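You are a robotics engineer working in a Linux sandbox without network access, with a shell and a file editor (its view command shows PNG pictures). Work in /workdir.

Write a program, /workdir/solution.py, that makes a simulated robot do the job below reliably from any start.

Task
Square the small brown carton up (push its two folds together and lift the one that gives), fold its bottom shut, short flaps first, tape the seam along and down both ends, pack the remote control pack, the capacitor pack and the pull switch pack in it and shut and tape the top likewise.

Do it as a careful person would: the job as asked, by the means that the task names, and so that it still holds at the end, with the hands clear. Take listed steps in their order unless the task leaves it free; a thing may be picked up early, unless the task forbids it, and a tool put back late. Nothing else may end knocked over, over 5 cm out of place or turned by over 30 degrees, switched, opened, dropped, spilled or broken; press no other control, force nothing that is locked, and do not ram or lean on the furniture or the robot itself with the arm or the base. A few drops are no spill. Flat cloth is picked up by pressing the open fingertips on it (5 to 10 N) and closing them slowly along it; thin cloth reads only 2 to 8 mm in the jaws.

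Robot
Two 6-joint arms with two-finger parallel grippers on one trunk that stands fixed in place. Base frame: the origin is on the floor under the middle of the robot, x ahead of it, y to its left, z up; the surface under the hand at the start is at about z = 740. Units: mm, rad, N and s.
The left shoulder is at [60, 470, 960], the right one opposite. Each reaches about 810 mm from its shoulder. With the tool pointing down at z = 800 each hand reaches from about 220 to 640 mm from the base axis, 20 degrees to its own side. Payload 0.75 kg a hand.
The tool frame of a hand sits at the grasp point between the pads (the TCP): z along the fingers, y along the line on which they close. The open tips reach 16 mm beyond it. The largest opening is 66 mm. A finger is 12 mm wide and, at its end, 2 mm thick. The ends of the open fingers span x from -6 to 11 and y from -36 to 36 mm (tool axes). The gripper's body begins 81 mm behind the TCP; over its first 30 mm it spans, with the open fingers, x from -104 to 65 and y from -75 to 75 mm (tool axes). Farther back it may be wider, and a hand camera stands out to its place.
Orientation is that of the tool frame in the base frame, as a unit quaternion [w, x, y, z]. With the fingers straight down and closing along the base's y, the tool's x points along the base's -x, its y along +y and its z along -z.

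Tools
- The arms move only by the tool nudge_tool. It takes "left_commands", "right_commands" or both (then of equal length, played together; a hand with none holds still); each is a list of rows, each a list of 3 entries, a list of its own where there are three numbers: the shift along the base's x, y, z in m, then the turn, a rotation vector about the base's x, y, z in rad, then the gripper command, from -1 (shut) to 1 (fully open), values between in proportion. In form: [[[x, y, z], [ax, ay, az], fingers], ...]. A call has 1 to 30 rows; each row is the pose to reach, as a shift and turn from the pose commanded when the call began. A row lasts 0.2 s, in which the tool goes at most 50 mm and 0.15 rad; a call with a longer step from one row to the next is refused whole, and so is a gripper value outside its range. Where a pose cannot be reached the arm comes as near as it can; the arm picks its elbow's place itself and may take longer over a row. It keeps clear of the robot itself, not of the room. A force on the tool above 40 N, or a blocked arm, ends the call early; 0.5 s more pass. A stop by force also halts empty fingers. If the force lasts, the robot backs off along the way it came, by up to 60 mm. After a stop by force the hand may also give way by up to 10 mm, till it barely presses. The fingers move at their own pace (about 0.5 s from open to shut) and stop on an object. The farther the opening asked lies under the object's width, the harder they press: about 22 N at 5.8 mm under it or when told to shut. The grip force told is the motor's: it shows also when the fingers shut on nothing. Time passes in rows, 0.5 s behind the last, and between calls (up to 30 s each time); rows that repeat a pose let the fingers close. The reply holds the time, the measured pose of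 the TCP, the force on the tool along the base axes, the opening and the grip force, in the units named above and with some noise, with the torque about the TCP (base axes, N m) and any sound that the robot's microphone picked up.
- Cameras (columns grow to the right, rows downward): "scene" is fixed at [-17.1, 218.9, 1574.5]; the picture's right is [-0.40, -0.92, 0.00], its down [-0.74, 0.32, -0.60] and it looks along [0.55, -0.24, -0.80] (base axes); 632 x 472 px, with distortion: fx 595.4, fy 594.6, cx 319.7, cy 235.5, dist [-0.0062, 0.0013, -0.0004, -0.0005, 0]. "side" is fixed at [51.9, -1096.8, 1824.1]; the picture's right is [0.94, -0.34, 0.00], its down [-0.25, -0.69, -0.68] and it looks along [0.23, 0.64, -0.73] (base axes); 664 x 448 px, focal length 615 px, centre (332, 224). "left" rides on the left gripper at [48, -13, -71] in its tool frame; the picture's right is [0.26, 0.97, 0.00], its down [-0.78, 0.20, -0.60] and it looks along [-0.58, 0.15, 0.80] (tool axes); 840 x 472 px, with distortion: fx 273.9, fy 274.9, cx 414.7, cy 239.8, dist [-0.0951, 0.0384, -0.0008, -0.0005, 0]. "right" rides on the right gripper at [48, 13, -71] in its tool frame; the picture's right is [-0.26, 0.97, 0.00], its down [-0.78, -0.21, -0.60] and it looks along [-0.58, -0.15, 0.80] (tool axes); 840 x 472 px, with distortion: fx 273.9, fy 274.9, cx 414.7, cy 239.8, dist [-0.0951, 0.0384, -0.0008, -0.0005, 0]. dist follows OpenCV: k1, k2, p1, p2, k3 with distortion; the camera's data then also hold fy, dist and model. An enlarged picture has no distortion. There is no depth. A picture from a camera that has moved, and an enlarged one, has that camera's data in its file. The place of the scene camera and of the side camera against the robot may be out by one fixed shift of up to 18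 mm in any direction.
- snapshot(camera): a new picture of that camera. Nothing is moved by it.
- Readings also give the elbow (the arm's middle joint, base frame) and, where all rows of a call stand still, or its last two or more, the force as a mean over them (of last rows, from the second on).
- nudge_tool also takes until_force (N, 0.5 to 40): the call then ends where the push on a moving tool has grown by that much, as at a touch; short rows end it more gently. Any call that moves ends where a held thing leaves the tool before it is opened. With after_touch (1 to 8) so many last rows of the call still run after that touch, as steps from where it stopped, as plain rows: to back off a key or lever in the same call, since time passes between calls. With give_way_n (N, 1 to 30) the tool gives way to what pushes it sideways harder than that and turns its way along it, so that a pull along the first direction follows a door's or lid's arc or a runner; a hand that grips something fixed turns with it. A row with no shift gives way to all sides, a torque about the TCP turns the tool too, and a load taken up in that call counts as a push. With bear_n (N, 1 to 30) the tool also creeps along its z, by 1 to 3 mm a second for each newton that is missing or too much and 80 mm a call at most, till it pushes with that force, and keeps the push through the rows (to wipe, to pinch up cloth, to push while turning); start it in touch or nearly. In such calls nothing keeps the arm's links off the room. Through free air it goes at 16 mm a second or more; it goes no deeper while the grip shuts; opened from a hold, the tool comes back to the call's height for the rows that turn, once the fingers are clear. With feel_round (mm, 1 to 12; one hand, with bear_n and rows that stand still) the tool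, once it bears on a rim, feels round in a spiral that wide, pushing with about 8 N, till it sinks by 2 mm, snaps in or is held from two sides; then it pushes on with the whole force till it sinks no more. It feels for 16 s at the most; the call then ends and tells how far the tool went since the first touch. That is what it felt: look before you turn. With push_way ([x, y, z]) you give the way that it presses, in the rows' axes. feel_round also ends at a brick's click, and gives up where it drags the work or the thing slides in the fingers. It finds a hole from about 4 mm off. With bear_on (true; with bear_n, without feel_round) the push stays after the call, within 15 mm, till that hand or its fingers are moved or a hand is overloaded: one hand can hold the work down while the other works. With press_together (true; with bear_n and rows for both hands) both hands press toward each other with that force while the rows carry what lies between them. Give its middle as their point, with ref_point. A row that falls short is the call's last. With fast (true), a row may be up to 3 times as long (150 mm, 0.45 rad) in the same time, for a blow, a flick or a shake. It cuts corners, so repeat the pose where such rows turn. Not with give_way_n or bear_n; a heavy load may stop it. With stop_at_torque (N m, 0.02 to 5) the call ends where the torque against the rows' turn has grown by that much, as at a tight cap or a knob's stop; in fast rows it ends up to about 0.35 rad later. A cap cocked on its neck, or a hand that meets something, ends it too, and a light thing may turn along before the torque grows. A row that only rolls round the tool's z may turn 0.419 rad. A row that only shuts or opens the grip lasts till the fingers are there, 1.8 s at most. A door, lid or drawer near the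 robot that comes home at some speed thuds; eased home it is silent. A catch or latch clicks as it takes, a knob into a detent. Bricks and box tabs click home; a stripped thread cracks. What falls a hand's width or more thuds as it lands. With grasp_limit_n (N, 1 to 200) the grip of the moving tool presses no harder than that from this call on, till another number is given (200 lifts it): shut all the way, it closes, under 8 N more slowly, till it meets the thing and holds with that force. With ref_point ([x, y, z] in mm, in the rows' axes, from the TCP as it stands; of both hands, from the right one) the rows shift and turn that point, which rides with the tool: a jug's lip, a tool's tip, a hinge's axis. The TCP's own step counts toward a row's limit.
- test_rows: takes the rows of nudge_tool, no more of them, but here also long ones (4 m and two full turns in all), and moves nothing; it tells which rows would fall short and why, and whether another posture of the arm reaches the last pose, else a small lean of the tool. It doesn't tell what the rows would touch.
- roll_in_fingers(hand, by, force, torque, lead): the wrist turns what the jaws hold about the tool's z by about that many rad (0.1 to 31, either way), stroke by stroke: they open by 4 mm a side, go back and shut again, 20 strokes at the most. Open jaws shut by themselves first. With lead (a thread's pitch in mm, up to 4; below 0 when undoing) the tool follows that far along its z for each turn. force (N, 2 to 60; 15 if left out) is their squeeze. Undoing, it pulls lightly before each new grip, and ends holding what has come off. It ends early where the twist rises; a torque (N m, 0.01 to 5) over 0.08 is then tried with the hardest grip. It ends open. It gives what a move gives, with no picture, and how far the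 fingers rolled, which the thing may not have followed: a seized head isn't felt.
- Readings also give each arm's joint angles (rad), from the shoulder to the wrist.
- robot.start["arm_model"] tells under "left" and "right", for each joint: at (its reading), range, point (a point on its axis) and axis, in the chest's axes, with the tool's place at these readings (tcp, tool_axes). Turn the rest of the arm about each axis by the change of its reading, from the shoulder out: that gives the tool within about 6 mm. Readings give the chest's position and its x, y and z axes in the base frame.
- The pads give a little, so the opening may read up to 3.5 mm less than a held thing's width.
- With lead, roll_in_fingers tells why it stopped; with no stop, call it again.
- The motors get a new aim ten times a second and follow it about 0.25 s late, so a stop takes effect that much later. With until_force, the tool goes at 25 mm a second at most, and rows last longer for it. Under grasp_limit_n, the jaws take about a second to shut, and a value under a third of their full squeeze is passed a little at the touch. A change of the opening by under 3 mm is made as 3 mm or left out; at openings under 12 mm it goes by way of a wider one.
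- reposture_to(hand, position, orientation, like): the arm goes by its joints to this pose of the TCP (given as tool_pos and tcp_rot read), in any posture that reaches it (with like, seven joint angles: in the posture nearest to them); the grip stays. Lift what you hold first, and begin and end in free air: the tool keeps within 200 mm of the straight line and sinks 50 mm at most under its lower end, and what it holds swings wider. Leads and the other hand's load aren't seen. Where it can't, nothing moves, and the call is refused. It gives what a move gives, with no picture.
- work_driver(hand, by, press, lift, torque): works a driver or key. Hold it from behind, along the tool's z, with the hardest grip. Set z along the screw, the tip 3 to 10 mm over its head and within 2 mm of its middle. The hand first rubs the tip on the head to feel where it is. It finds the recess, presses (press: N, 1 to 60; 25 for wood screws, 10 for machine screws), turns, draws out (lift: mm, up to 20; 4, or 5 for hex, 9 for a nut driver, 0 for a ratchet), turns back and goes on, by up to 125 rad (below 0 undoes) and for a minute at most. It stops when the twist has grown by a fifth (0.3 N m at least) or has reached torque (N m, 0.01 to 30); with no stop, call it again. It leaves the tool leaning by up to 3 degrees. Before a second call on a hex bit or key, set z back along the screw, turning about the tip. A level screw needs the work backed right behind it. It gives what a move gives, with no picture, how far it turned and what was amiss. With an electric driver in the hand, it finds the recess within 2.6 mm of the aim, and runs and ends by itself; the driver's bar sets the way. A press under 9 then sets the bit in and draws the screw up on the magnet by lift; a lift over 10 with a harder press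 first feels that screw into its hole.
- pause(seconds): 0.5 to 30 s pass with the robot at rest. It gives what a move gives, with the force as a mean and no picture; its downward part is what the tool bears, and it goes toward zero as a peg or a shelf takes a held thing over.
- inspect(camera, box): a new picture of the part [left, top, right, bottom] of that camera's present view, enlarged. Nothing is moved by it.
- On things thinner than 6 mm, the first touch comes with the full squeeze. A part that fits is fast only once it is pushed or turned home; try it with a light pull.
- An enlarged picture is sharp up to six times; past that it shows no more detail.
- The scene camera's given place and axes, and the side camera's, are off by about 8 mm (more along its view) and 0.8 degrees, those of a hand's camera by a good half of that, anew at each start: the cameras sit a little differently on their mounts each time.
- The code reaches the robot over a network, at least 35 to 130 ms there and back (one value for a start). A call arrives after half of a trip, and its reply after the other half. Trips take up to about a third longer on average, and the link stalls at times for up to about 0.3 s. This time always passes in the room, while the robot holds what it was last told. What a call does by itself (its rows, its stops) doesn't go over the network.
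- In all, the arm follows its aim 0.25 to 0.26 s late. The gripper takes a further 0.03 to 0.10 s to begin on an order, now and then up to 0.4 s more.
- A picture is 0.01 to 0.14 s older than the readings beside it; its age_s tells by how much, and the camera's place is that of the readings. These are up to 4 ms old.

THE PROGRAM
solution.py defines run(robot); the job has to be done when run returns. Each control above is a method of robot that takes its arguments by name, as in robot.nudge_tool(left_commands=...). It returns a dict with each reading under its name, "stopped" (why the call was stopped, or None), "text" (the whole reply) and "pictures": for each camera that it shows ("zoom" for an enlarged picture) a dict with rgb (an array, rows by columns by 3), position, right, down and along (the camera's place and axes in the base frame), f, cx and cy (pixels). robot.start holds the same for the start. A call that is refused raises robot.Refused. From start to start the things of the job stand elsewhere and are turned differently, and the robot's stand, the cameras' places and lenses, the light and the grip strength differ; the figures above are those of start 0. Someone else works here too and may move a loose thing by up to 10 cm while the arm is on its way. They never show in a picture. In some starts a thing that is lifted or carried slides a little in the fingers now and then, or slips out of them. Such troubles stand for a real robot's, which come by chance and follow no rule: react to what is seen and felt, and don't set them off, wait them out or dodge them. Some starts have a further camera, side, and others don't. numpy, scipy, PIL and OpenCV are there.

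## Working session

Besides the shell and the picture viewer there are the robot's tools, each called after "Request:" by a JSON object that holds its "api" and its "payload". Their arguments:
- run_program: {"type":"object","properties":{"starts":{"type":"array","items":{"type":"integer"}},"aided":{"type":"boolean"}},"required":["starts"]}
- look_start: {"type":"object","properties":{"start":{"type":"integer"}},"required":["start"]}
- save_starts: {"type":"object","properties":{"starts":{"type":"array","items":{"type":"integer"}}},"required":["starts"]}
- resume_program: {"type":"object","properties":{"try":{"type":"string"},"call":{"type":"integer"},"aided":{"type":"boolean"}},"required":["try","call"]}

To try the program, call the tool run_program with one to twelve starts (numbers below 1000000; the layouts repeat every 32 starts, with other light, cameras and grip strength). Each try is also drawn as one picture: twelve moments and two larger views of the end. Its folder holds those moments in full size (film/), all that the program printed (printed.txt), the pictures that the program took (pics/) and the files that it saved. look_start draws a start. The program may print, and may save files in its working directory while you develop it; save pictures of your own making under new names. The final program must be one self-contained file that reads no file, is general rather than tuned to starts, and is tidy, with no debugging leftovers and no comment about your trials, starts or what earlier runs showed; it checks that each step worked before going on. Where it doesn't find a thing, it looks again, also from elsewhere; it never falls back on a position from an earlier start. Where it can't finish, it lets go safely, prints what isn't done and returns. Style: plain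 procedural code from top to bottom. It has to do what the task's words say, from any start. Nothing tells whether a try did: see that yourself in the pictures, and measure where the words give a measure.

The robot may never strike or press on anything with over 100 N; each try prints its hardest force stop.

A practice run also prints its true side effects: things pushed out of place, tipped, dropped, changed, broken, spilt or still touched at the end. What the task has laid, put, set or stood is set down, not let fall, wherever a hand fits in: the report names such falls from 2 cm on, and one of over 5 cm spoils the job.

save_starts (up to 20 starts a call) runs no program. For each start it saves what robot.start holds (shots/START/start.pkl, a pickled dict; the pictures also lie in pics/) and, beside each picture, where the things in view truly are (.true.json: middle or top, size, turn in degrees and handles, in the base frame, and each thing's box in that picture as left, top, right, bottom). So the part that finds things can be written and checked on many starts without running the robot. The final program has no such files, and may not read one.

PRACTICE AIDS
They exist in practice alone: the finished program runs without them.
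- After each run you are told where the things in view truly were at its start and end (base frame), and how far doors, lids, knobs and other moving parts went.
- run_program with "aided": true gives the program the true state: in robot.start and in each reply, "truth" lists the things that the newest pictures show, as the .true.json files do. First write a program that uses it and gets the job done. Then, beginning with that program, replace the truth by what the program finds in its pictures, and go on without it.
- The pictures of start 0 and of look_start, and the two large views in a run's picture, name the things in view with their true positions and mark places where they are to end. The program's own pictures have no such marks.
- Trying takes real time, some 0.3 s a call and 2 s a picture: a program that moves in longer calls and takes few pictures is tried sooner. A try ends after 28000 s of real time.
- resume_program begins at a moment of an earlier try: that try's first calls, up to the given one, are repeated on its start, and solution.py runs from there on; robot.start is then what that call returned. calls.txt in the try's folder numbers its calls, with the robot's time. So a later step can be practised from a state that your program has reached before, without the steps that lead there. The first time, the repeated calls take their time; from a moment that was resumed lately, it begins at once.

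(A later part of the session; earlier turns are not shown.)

View /tmp/t104.png

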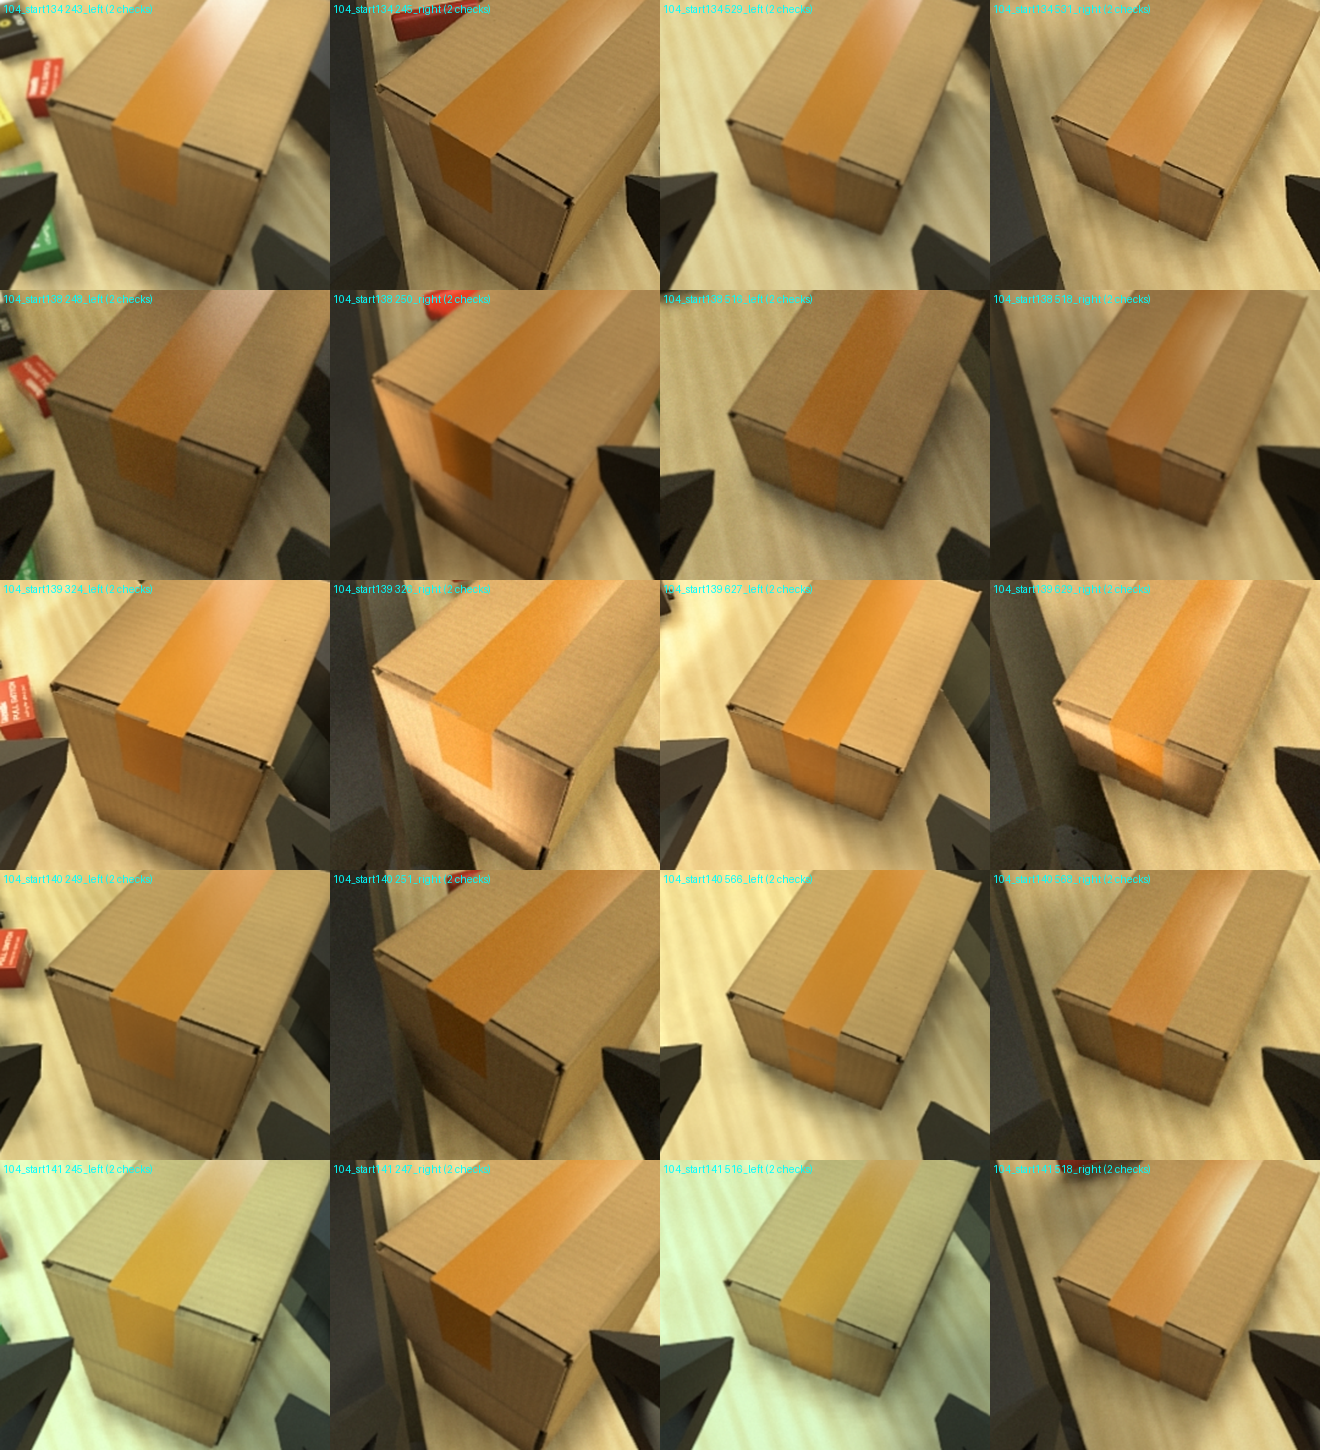

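Request:
{"api": "run_program", "payload": {"starts": [143,144,145,148,149,150]}}

```text
start 143: the program ran to its end; ended at 878 s after 462 calls; force stops 0; side effects: none; picture: runs/109_start143/film.png
truly, at the start (base frame, mm): small brown carton middle [388.0, 9.0, 742.0], turned -101.0 degrees; remote control pack middle [569.0, -154.0, 755.0], turned -94.0 degrees; small brown carton inside top [344.0, 18.0, 818.0], turned -101.0 degrees; capacitor pack middle [589.0, -354.0, 759.0], turned -107.0 degrees; pull switch pack middle [507.0, -351.0, 757.0], turned -84.0 degrees; small brown carton left bottom flap middle [311.0, 60.0, 748.0], turned to 0.0 degrees (shut 90.0, open 0.0); small brown carton right top flap middle [436.0, -189.0, 744.0], turned to -0.0 degrees (shut 90.0, open 0.0); small brown carton right wall middle [352.0, -173.0, 744.0], turned to 2.0 degrees (shut 90.0, open 0.0); small brown carton left wall middle [394.0, 44.0, 748.0], turned to 2.0 degrees (shut 90.0, open 0.0); small brown carton back wall middle [359.0, -138.0, 751.0], turned to 178.0 degrees (shut 90.0, open 0.0); small brown carton back top flap middle [446.0, -155.0, 751.0], turned to 0.0 degrees (shut 90.0, open 0.0); small brown carton front bottom flap middle [301.0, 26.0, 742.0], turned to 0.0 degrees (shut 90.0, open 0.0); small brown carton right bottom flap middle [269.0, -156.0, 744.0], turned to -0.0 degrees (shut 90.0, open 0.0); small brown carton back bottom flap middle [272.0, -121.0, 751.0], turned to 0.0 degrees (shut 90.0, open 0.0); small brown carton left top flap middle [478.0, 27.0, 748.0], turned to 0.0 degrees (shut 90.0, open 0.0); small brown carton front top flap middle [475.0, -8.0, 742.0], turned to 0.0 degrees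 (shut 90.0, open 0.0)
truly, at the end (base frame, mm): small brown carton middle [398.0, -52.0, 792.0], turned -138.0 degrees; remote control pack middle [385.0, -5.0, 762.0], turned -139.0 degrees; small brown carton inside top [346.0, 4.0, 748.0], turned -138.0 degrees; capacitor pack middle [365.0, 65.0, 766.0], turned -137.0 degrees; pull switch pack middle [296.0, 9.0, 764.0], turned -137.0 degrees; red tape gun middle [420.0, 268.0, 769.0], turned 14.0 degrees; small brown carton left top flap middle [400.0, 53.0, 839.0], turned to 90.0 degrees (shut 90.0, open 0.0); small brown carton right top flap middle [291.0, -45.0, 839.0], turned to 90.1 degrees (shut 90.0, open 0.0); small brown carton back top flap middle [319.0, 32.0, 843.0], turned to 90.3 degrees (shut 90.0, open 0.0); small brown carton left wall middle [428.0, 79.0, 792.0], turned to 89.1 degrees (shut 90.0, open 0.0); small brown carton back wall middle [293.0, 60.0, 792.0], turned to 90.9 degrees (shut 90.0, open 0.0); small brown carton front top flap middle [372.0, -24.0, 843.0], turned to 90.3 degrees (shut 90.0, open 0.0); small brown carton right wall middle [263.0, -71.0, 792.0], turned to 89.1 degrees (shut 90.0, open 0.0); small brown carton left bottom flap middle [400.0, 53.0, 745.0], turned to 89.7 degrees (shut 90.0, open 0.0); small brown carton back bottom flap middle [319.0, 32.0, 742.0], turned to 90.0 degrees (shut 90.0, open 0.0); teal t-shirt middle [430.0, 630.0, 762.0], its own corners (two of the hem, then the upper outer ends) [[379.0, 607.0, 743.0], [434.0, 636.0, 742.0], [462.0, 568.0, 741.0], [386.0, 745.0, 741.0]], the middle of its top edge [475.0, 665.0, 742.0], 22% lying open
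truly, parts that move: small brown carton left bottom flap turns from 90 (shut) to 0 (open) degrees: 0 at the start, 0 to 140.5 on the way, 89.7 at the end; small brown carton right top flap turns from 90 (shut) to 0 (open) degrees: -0 at the start, -4.8 to 138.8 on the way, 90.1 at the end; small brown carton right wall turns from 90 (shut) to 0 (open) degrees: 2 at the start, 2 to 135 on the way, 89.1 at the end; small brown carton left wall turns from 90 (shut) to 0 (open) degrees: 2 at the start, 2 to 135 on the way, 89.1 at the end; small brown carton back wall turns from 90 (shut) to 0 (open) degrees: 178 at the start, 45 to 178 on the way, 90.9 at the end; small brown carton back top flap turns from 90 (shut) to 0 (open) degrees: 0 at the start, -128.3 to 90.5 on the way, 90.3 at the end; small brown carton front bottom flap turns from 90 (shut) to 0 (open) degrees: 0 at the start, 0 to 90.4 on the way, 90 at the end; small brown carton right bottom flap turns from 90 (shut) to 0 (open) degrees: -0 at the start, -4.6 to 140.3 on the way, 89.7 at the end

start 144: the program ran to its end; ended at 950 s after 486 calls; force stops 0; side effects: none; picture: runs/109_start144/film.png
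truly, at the start (base frame, mm): small brown carton middle [346.0, 141.0, 742.0], turned -90.0 degrees; remote control pack middle [588.0, 17.0, 755.0], turned -82.0 degrees; small brown carton inside top [301.0, 141.0, 818.0], turned -90.0 degrees; capacitor pack middle [578.0, -189.0, 759.0], turned -88.0 degrees; pull switch pack middle [507.0, -141.0, 757.0], turned -91.0 degrees; small brown carton left wall middle [346.0, 176.0, 748.0], turned to 2.0 degrees (shut 90.0, open 0.0); small brown carton left top flap middle [430.0, 176.0, 748.0], turned to 0.0 degrees (shut 90.0, open 0.0); small brown carton left bottom flap middle [261.0, 176.0, 748.0], turned to 0.0 degrees (shut 90.0, open 0.0); small brown carton front top flap middle [434.0, 141.0, 742.0], turned to 0.0 degrees (shut 90.0, open 0.0); small brown carton front bottom flap middle [257.0, 141.0, 742.0], turned to 0.0 degrees (shut 90.0, open 0.0); small brown carton right wall middle [346.0, -45.0, 744.0], turned to 2.0 degrees (shut 90.0, open 0.0); small brown carton back wall middle [346.0, -9.0, 751.0], turned to 178.0 degrees (shut 90.0, open 0.0); small brown carton right bottom flap middle [261.0, -44.0, 744.0], turned to -0.0 degrees (shut 90.0, open 0.0); small brown carton back bottom flap middle [257.0, -9.0, 751.0], turned to 0.0 degrees (shut 90.0, open 0.0); small brown carton right top flap middle [431.0, -44.0, 744.0], turned to -0.0 degrees (shut 90.0, open 0.0); small brown carton back top flap middle [435.0, -9.0, 751.0], turned to 0.0 degrees (shut 90.0, open 0.0)
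truly, at the end (base frame, mm): small brown carton middle [409.0, -61.0, 792.0], turned -133.0 degrees; remote control pack middle [363.0, -46.0, 762.0], turned -133.0 degrees; small brown carton inside top [353.0, -8.0, 748.0], turned -133.0 degrees; capacitor pack middle [368.0, 54.0, 766.0], turned -134.0 degrees; pull switch pack middle [303.0, -8.0, 764.0], turned -133.0 degrees; red tape gun middle [429.0, 441.0, 769.0], turned 13.0 degrees; small brown carton right top flap middle [302.0, -62.0, 839.0], turned to 90.0 degrees (shut 90.0, open 0.0); small brown carton right wall middle [276.0, -90.0, 792.0], turned to 89.2 degrees (shut 90.0, open 0.0); small brown carton left top flap middle [403.0, 45.0, 839.0], turned to 90.0 degrees (shut 90.0, open 0.0); small brown carton front top flap middle [381.0, -35.0, 843.0], turned to 90.3 degrees (shut 90.0, open 0.0); small brown carton left wall middle [429.0, 73.0, 792.0], turned to 89.2 degrees (shut 90.0, open 0.0); small brown carton back top flap middle [324.0, 17.0, 843.0], turned to 90.3 degrees (shut 90.0, open 0.0); small brown carton back wall middle [296.0, 43.0, 792.0], turned to 90.8 degrees (shut 90.0, open 0.0); small brown carton right bottom flap middle [302.0, -62.0, 745.0], turned to 89.7 degrees (shut 90.0, open 0.0); small brown carton left bottom flap middle [403.0, 45.0, 745.0], turned to 89.7 degrees (shut 90.0, open 0.0); blue plug middle [604.0, -408.0, 746.0], turned 179.0 degrees
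truly, parts that move: small brown carton left wall turns from 90 (shut) to 0 (open) degrees: 2 at the start, 2 to 135 on the way, 89.2 at the end; small brown carton left top flap turns from 90 (shut) to 0 (open) degrees: 0 at the start, -3.2 to 134.5 on the way, 90 at the end; small brown carton left bottom flap turns from 90 (shut) to 0 (open) degrees: 0 at the start, -1.3 to 140.7 on the way, 89.7 at the end; small brown carton front top flap turns from 90 (shut) to 0 (open) degrees: 0 at the start, -134.7 to 90.3 on the way, 90.3 at the end; small brown carton front bottom flap turns from 90 (shut) to 0 (open) degrees: 0 at the start, 0 to 90.3 on the way, 90 at the end; small brown carton right wall turns from 90 (shut) to 0 (open) degrees: 2 at the start, 2 to 135 on the way, 89.2 at the end; small brown carton back wall turns from 90 (shut) to 0 (open) degrees: 178 at the start, 45 to 178 on the way, 90.8 at the end; small brown carton right bottom flap turns from 90 (shut) to 0 (open) degrees: -0 at the start, -1.4 to 140.8 on the way, 89.7 at the end

start 145: the program ran to its end; ended at 989 s after 518 calls; force stops 0; side effects: none; picture: runs/109_start145/film.png
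truly, at the start (base frame, mm): small brown carton middle [405.0, 124.0, 742.0], turned -110.0 degrees; remote control pack middle [599.0, -56.0, 755.0], turned -77.0 degrees; small brown carton inside top [363.0, 139.0, 818.0], turned -110.0 degrees; capacitor pack middle [602.0, -240.0, 759.0], turned -60.0 degrees; pull switch pack middle [476.0, -211.0, 757.0], turned -94.0 degrees; small brown carton left bottom flap middle [337.0, 186.0, 748.0], turned to 0.0 degrees (shut 90.0, open 0.0); small brown carton front bottom flap middle [321.0, 154.0, 742.0], turned to 0.0 degrees (shut 90.0, open 0.0); small brown carton left wall middle [417.0, 157.0, 748.0], turned to 2.0 degrees (shut 90.0, open 0.0); small brown carton back bottom flap middle [270.0, 13.0, 751.0], turned to 0.0 degrees (shut 90.0, open 0.0); small brown carton back wall middle [354.0, -17.0, 751.0], turned to 178.0 degrees (shut 90.0, open 0.0); small brown carton left top flap middle [497.0, 128.0, 748.0], turned to 0.0 degrees (shut 90.0, open 0.0); small brown carton front top flap middle [488.0, 94.0, 742.0], turned to 0.0 degrees (shut 90.0, open 0.0); small brown carton right wall middle [342.0, -50.0, 744.0], turned to 2.0 degrees (shut 90.0, open 0.0); small brown carton back top flap middle [437.0, -47.0, 751.0], turned to 0.0 degrees (shut 90.0, open 0.0); small brown carton right top flap middle [421.0, -79.0, 744.0], turned to -0.0 degrees (shut 90.0, open 0.0); red tape gun middle [421.0, 384.0, 769.0], turned 14.0 degrees
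truly, at the end (base frame, mm): small brown carton middle [396.0, -54.0, 792.0], turned -140.0 degrees; remote control pack middle [389.0, -5.0, 762.0], turned -139.0 degrees; small brown carton inside top [347.0, 5.0, 748.0], turned -140.0 degrees; capacitor pack middle [367.0, 64.0, 766.0], turned -137.0 degrees; pull switch pack middle [292.0, 7.0, 764.0], turned -139.0 degrees; red tape gun middle [421.0, 385.0, 769.0], turned 14.0 degrees; small brown carton left top flap middle [402.0, 51.0, 839.0], turned to 90.2 degrees (shut 90.0, open 0.0); small brown carton right top flap middle [289.0, -44.0, 839.0], turned to 90.2 degrees (shut 90.0, open 0.0); small brown carton back top flap middle [319.0, 32.0, 843.0], turned to 90.3 degrees (shut 90.0, open 0.0); small brown carton back wall middle [294.0, 61.0, 792.0], turned to 91.1 degrees (shut 90.0, open 0.0); small brown carton left wall middle [430.0, 76.0, 792.0], turned to 88.8 degrees (shut 90.0, open 0.0); small brown carton front top flap middle [372.0, -25.0, 843.0], turned to 90.3 degrees (shut 90.0, open 0.0); small brown carton right wall middle [260.0, -69.0, 792.0], turned to 88.8 degrees (shut 90.0, open 0.0); small brown carton left bottom flap middle [402.0, 51.0, 745.0], turned to 89.7 degrees (shut 90.0, open 0.0); small brown carton back bottom flap middle [319.0, 32.0, 742.0], turned to 90.0 degrees (shut 90.0, open 0.0); blue plug middle [604.0, -458.0, 746.0], turned 179.0 degrees
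truly, parts that move: small brown carton left bottom flap turns from 90 (shut) to 0 (open) degrees: 0 at the start, -2.2 to 141.1 on the way, 89.7 at the end; small brown carton front bottom flap turns from 90 (shut) to 0 (open) degrees: 0 at the start, -1.5 to 90.5 on the way, 90 at the end; small brown carton left wall turns from 90 (shut) to 0 (open) degrees: 2 at the start, 2 to 135 on the way, 88.8 at the end; small brown carton back bottom flap turns from 90 (shut) to 0 (open) degrees: 0 at the start, -1.5 to 90.4 on the way, 90 at the end; small brown carton back wall turns from 90 (shut) to 0 (open) degrees: 178 at the start, 45 to 178 on the way, 91.1 at the end; small brown carton left top flap turns from 90 (shut) to 0 (open) degrees: 0 at the start, -4 to 134.3 on the way, 90.2 at the end; small brown carton front top flap turns from 90 (shut) to 0 (open) degrees: 0 at the start, -134.9 to 90.4 on the way, 90.3 at the end; small brown carton right wall turns from 90 (shut) to 0 (open) degrees: 2 at the start, 2 to 135 on the way, 88.8 at the end
While trying to square the carton up: the fold did not give

start 148: the program ran to its end; ended at 1119 s after 580 calls; force stops 0; side effects: none; picture: runs/109_start148/film.png
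truly, at the start (base frame, mm): small brown carton middle [428.0, 215.0, 742.0], turned -90.0 degrees; remote control pack middle [623.0, 60.0, 755.0], turned -91.0 degrees; small brown carton inside top [383.0, 215.0, 818.0], turned -90.0 degrees; capacitor pack middle [623.0, -115.0, 759.0], turned -88.0 degrees; pull switch pack middle [533.0, -125.0, 757.0], turned -91.0 degrees; small brown carton left bottom flap middle [343.0, 250.0, 748.0], turned to 0.0 degrees (shut 90.0, open 0.0); small brown carton front bottom flap middle [339.0, 215.0, 742.0], turned to 0.0 degrees (shut 90.0, open 0.0); small brown carton left wall middle [428.0, 250.0, 748.0], turned to 2.0 degrees (shut 90.0, open 0.0); small brown carton back bottom flap middle [339.0, 65.0, 751.0], turned to 0.0 degrees (shut 90.0, open 0.0); small brown carton left top flap middle [513.0, 250.0, 748.0], turned to 0.0 degrees (shut 90.0, open 0.0); small brown carton front top flap middle [517.0, 215.0, 742.0], turned to 0.0 degrees (shut 90.0, open 0.0); small brown carton back wall middle [428.0, 65.0, 751.0], turned to 178.0 degrees (shut 90.0, open 0.0); small brown carton back top flap middle [517.0, 65.0, 751.0], turned to 0.0 degrees (shut 90.0, open 0.0); red tape gun middle [468.0, 455.0, 769.0], turned 10.0 degrees
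truly, at the end (base frame, mm): small brown carton middle [406.0, -54.0, 792.0], turned -138.0 degrees; remote control pack middle [355.0, -40.0, 762.0], turned -142.0 degrees; small brown carton inside top [355.0, 3.0, 748.0], turned -138.0 degrees; capacitor pack middle [375.0, 65.0, 766.0], turned -129.0 degrees; pull switch pack middle [301.0, 1.0, 764.0], turned -135.0 degrees; red tape gun middle [467.0, 454.0, 769.0], turned 10.0 degrees; small brown carton left top flap middle [409.0, 51.0, 839.0], turned to 90.0 degrees (shut 90.0, open 0.0); small brown carton right top flap middle [299.0, -47.0, 839.0], turned to 90.0 degrees (shut 90.0, open 0.0); small brown carton back top flap middle [327.0, 30.0, 843.0], turned to 90.3 degrees (shut 90.0, open 0.0); small brown carton right wall middle [271.0, -73.0, 792.0], turned to 88.9 degrees (shut 90.0, open 0.0); small brown carton left wall middle [437.0, 77.0, 792.0], turned to 88.9 degrees (shut 90.0, open 0.0); small brown carton front top flap middle [381.0, -26.0, 843.0], turned to 90.3 degrees (shut 90.0, open 0.0); small brown carton back wall middle [301.0, 58.0, 792.0], turned to 91.1 degrees (shut 90.0, open 0.0); small brown carton left bottom flap middle [409.0, 51.0, 745.0], turned to 89.7 degrees (shut 90.0, open 0.0); small brown carton back bottom flap middle [327.0, 30.0, 742.0], turned to 90.0 degrees (shut 90.0, open 0.0); small brown carton front bottom flap middle [381.0, -26.0, 742.0], turned to 90.0 degrees (shut 90.0, open 0.0)
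truly, parts that move: small brown carton left bottom flap turns from 90 (shut) to 0 (open) degrees: 0 at the start, -2.7 to 141.1 on the way, 89.7 at the end; small brown carton front bottom flap turns from 90 (shut) to 0 (open) degrees: 0 at the start, 0 to 90.4 on the way, 90 at the end; small brown carton left wall turns from 90 (shut) to 0 (open) degrees: 2 at the start, 2 to 135 on the way, 88.9 at the end; small brown carton back bottom flap turns from 90 (shut) to 0 (open) degrees: 0 at the start, -0.2 to 90.3 on the way, 90 at the end; small brown carton left top flap turns from 90 (shut) to 0 (open) degrees: 0 at the start, -4.5 to 134.5 on the way, 90 at the end; small brown carton front top flap turns from 90 (shut) to 0 (open) degrees: 0 at the start, -133.4 to 90.3 on the way, 90.3 at the end; small brown carton back wall turns from 90 (shut) to 0 (open) degrees: 178 at the start, 45 to 178 on the way, 91.1 at the end; small brown carton back top flap turns from 90 (shut) to 0 (open) degrees: 0 at the start, -132.4 to 90.4 on the way, 90.3 at the end
While trying to square the carton up: the fold did not give

start 149: the program ran to its end; ended at 942 s after 483 calls; force stops 0; side effects: none; picture: runs/109_start149/film.png
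truly, at the start (base frame, mm): remote control pack middle [629.0, -77.0, 755.0], turned -84.0 degrees; small brown carton inside top [351.0, 130.0, 818.0], turned -98.0 degrees; capacitor pack middle [625.0, -253.0, 759.0], turned -75.0 degrees; pull switch pack middle [506.0, -249.0, 757.0], turned -81.0 degrees; small brown carton left bottom flap middle [316.0, 171.0, 748.0], turned to 0.0 degrees (shut 90.0, open 0.0); small brown carton left wall middle [400.0, 159.0, 748.0], turned to 2.0 degrees (shut 90.0, open 0.0); small brown carton front bottom flap middle [308.0, 136.0, 742.0], turned to 0.0 degrees (shut 90.0, open 0.0); small brown carton left top flap middle [485.0, 148.0, 748.0], turned to 0.0 degrees (shut 90.0, open 0.0); small brown carton front top flap middle [484.0, 113.0, 742.0], turned to 0.0 degrees (shut 90.0, open 0.0); red tape gun middle [468.0, 365.0, 769.0], turned 16.0 degrees; small brown carton back bottom flap middle [287.0, -12.0, 751.0], turned to 0.0 degrees (shut 90.0, open 0.0); small brown carton back wall middle [376.0, -24.0, 751.0], turned to 178.0 degrees (shut 90.0, open 0.0); small brown carton back top flap middle [464.0, -36.0, 751.0], turned to 0.0 degrees (shut 90.0, open 0.0); small brown carton right bottom flap middle [287.0, -47.0, 744.0], turned to -0.0 degrees (shut 90.0, open 0.0); small brown carton right wall middle [371.0, -59.0, 744.0], turned to 2.0 degrees (shut 90.0, open 0.0); small brown carton right top flap middle [455.0, -70.0, 744.0], turned to -0.0 degrees (shut 90.0, open 0.0)
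truly, at the end (base frame, mm): small brown carton middle [400.0, -58.0, 792.0], turned -137.0 degrees; remote control pack middle [388.0, -11.0, 762.0], turned -140.0 degrees; small brown carton inside top [347.0, -2.0, 748.0], turned -137.0 degrees; capacitor pack middle [367.0, 62.0, 766.0], turned -134.0 degrees; pull switch pack middle [296.0, 2.0, 764.0], turned -137.0 degrees; red tape gun middle [463.0, 365.0, 769.0], turned 16.0 degrees; small brown carton right top flap middle [292.0, -52.0, 839.0], turned to 90.0 degrees (shut 90.0, open 0.0); small brown carton right wall middle [264.0, -79.0, 792.0], turned to 89.0 degrees (shut 90.0, open 0.0); small brown carton left top flap middle [401.0, 47.0, 839.0], turned to 90.0 degrees (shut 90.0, open 0.0); small brown carton front top flap middle [374.0, -30.0, 843.0], turned to 90.3 degrees (shut 90.0, open 0.0); small brown carton back top flap middle [319.0, 25.0, 843.0], turned to 90.3 degrees (shut 90.0, open 0.0); small brown carton left wall middle [428.0, 74.0, 792.0], turned to 89.0 degrees (shut 90.0, open 0.0); small brown carton back wall middle [293.0, 53.0, 792.0], turned to 91.0 degrees (shut 90.0, open 0.0); small brown carton left bottom flap middle [401.0, 47.0, 745.0], turned to 89.7 degrees (shut 90.0, open 0.0); small brown carton front bottom flap middle [374.0, -30.0, 742.0], turned to 90.0 degrees (shut 90.0, open 0.0); small brown carton back bottom flap middle [319.0, 25.0, 742.0], turned to 90.0 degrees (shut 90.0, open 0.0)
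truly, parts that move: small brown carton left bottom flap turns from 90 (shut) to 0 (open) degrees: 0 at the start, -0.8 to 141.2 on the way, 89.7 at the end; small brown carton left wall turns from 90 (shut) to 0 (open) degrees: 2 at the start, 2 to 135 on the way, 89 at the end; small brown carton front bottom flap turns from 90 (shut) to 0 (open) degrees: 0 at the start, 0 to 90.4 on the way, 90 at the end; small brown carton left top flap turns from 90 (shut) to 0 (open) degrees: 0 at the start, -4.7 to 134.4 on the way, 90 at the end; small brown carton front top flap turns from 90 (shut) to 0 (open) degrees: 0 at the start, -135.1 to 90.3 on the way, 90.3 at the end; small brown carton back bottom flap turns from 90 (shut) to 0 (open) degrees: 0 at the start, 0 to 90.4 on the way, 90 at the end; small brown carton back wall turns from 90 (shut) to 0 (open) degrees: 178 at the start, 45 to 178 on the way, 91 at the end; small brown carton back top flap turns from 90 (shut) to 0 (open) degrees: 0 at the start, -127.5 to 90.3 on the way, 90.3 at the end

start 150: the program ran to its end; ended at 963 s after 513 calls; force stops 0; side effects: none; picture: runs/109_start150/film.png
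truly, at the start (base frame, mm): small brown carton middle [364.0, 102.0, 742.0], turned -73.0 degrees; remote control pack middle [583.0, -15.0, 755.0], turned -80.0 degrees; small brown carton inside top [322.0, 89.0, 818.0], turned -73.0 degrees; capacitor pack middle [584.0, -211.0, 759.0], turned -82.0 degrees; pull switch pack middle [470.0, -260.0, 757.0], turned -70.0 degrees; small brown carton right bottom flap middle [337.0, -99.0, 744.0], turned to -0.0 degrees (shut 90.0, open 0.0); small brown carton back bottom flap middle [323.0, -67.0, 751.0], turned to 0.0 degrees (shut 90.0, open 0.0); small brown carton back wall middle [408.0, -41.0, 751.0], turned to 178.0 degrees (shut 90.0, open 0.0); small brown carton right top flap middle [499.0, -50.0, 744.0], turned to -0.0 degrees (shut 90.0, open 0.0); small brown carton left bottom flap middle [273.0, 111.0, 748.0], turned to 0.0 degrees (shut 90.0, open 0.0); small brown carton back top flap middle [493.0, -15.0, 751.0], turned to 0.0 degrees (shut 90.0, open 0.0); small brown carton front bottom flap middle [279.0, 76.0, 742.0], turned to 0.0 degrees (shut 90.0, open 0.0); small brown carton left wall middle [354.0, 136.0, 748.0], turned to 2.0 degrees (shut 90.0, open 0.0); small brown carton left top flap middle [435.0, 161.0, 748.0], turned to 0.0 degrees (shut 90.0, open 0.0); small brown carton front top flap middle [449.0, 128.0, 742.0], turned to 0.0 degrees (shut 90.0, open 0.0); blue plug middle [604.0, -458.0, 746.0], turned 179.0 degrees
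truly, at the end (base frame, mm): small brown carton middle [406.0, -57.0, 792.0], turned -138.0 degrees; remote control pack middle [399.0, -11.0, 762.0], turned -141.0 degrees; small brown carton inside top [355.0, 1.0, 748.0], turned -138.0 degrees; capacitor pack middle [373.0, 61.0, 766.0], turned -127.0 degrees; pull switch pack middle [305.0, 5.0, 764.0], turned -138.0 degrees; red tape gun middle [419.0, 363.0, 769.0], turned 18.0 degrees; small brown carton right top flap middle [299.0, -49.0, 839.0], turned to 90.2 degrees (shut 90.0, open 0.0); small brown carton left top flap middle [410.0, 49.0, 839.0], turned to 90.1 degrees (shut 90.0, open 0.0); small brown carton back top flap middle [328.0, 28.0, 843.0], turned to 90.3 degrees (shut 90.0, open 0.0); small brown carton right wall middle [271.0, -74.0, 792.0], turned to 89.1 degrees (shut 90.0, open 0.0); small brown carton front top flap middle [381.0, -28.0, 843.0], turned to 90.3 degrees (shut 90.0, open 0.0); small brown carton back wall middle [302.0, 57.0, 792.0], turned to 90.9 degrees (shut 90.0, open 0.0); small brown carton left wall middle [438.0, 74.0, 792.0], turned to 89.1 degrees (shut 90.0, open 0.0); small brown carton left bottom flap middle [410.0, 49.0, 745.0], turned to 89.7 degrees (shut 90.0, open 0.0); small brown carton back bottom flap middle [328.0, 28.0, 742.0], turned to 90.0 degrees (shut 90.0, open 0.0); small brown carton front bottom flap middle [381.0, -28.0, 742.0], turned to 90.0 degrees (shut 90.0, open 0.0)
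truly, parts that move: small brown carton right bottom flap turns from 90 (shut) to 0 (open) degrees: -0 at the start, -2.7 to 140.3 on the way, 89.7 at the end; small brown carton back bottom flap turns from 90 (shut) to 0 (open) degrees: 0 at the start, 0 to 90.4 on the way, 90 at the end; small brown carton back wall turns from 90 (shut) to 0 (open) degrees: 178 at the start, 45 to 178 on the way, 90.9 at the end; small brown carton right top flap turns from 90 (shut) to 0 (open) degrees: -0 at the start, -4.5 to 138.7 on the way, 90.2 at the end; small brown carton left bottom flap turns from 90 (shut) to 0 (open) degrees: 0 at the start, -0.3 to 140.6 on the way, 89.7 at the end; small brown carton back top flap turns from 90 (shut) to 0 (open) degrees: 0 at the start, -130.5 to 90.4 on the way, 90.3 at the end; small brown carton front bottom flap turns from 90 (shut) to 0 (open) degrees: 0 at the start, 0 to 90.4 on the way, 90 at the end; small brown carton left wall turns from 90 (shut) to 0 (open) degrees: 2 at the start, 2 to 135 on the way, 89.1 at the end
While trying to pack the capacitor pack: the fingers came down on the capacitor pack
```

```bash
cd /workdir; python tools/tapepics.py /tmp/t109.png runs/109_start*; for r in runs/109_start*; do echo $r; cat $r/printed.txt; done
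```

```text
runs/109_start143
runs/109_start144
runs/109_start145
While trying to square the carton up: the fold did not give
runs/109_start148
While trying to square the carton up: the fold did not give
runs/109_start149
runs/109_start150
While trying to pack the capacitor pack: the fingers came down on the capacitor pack
```

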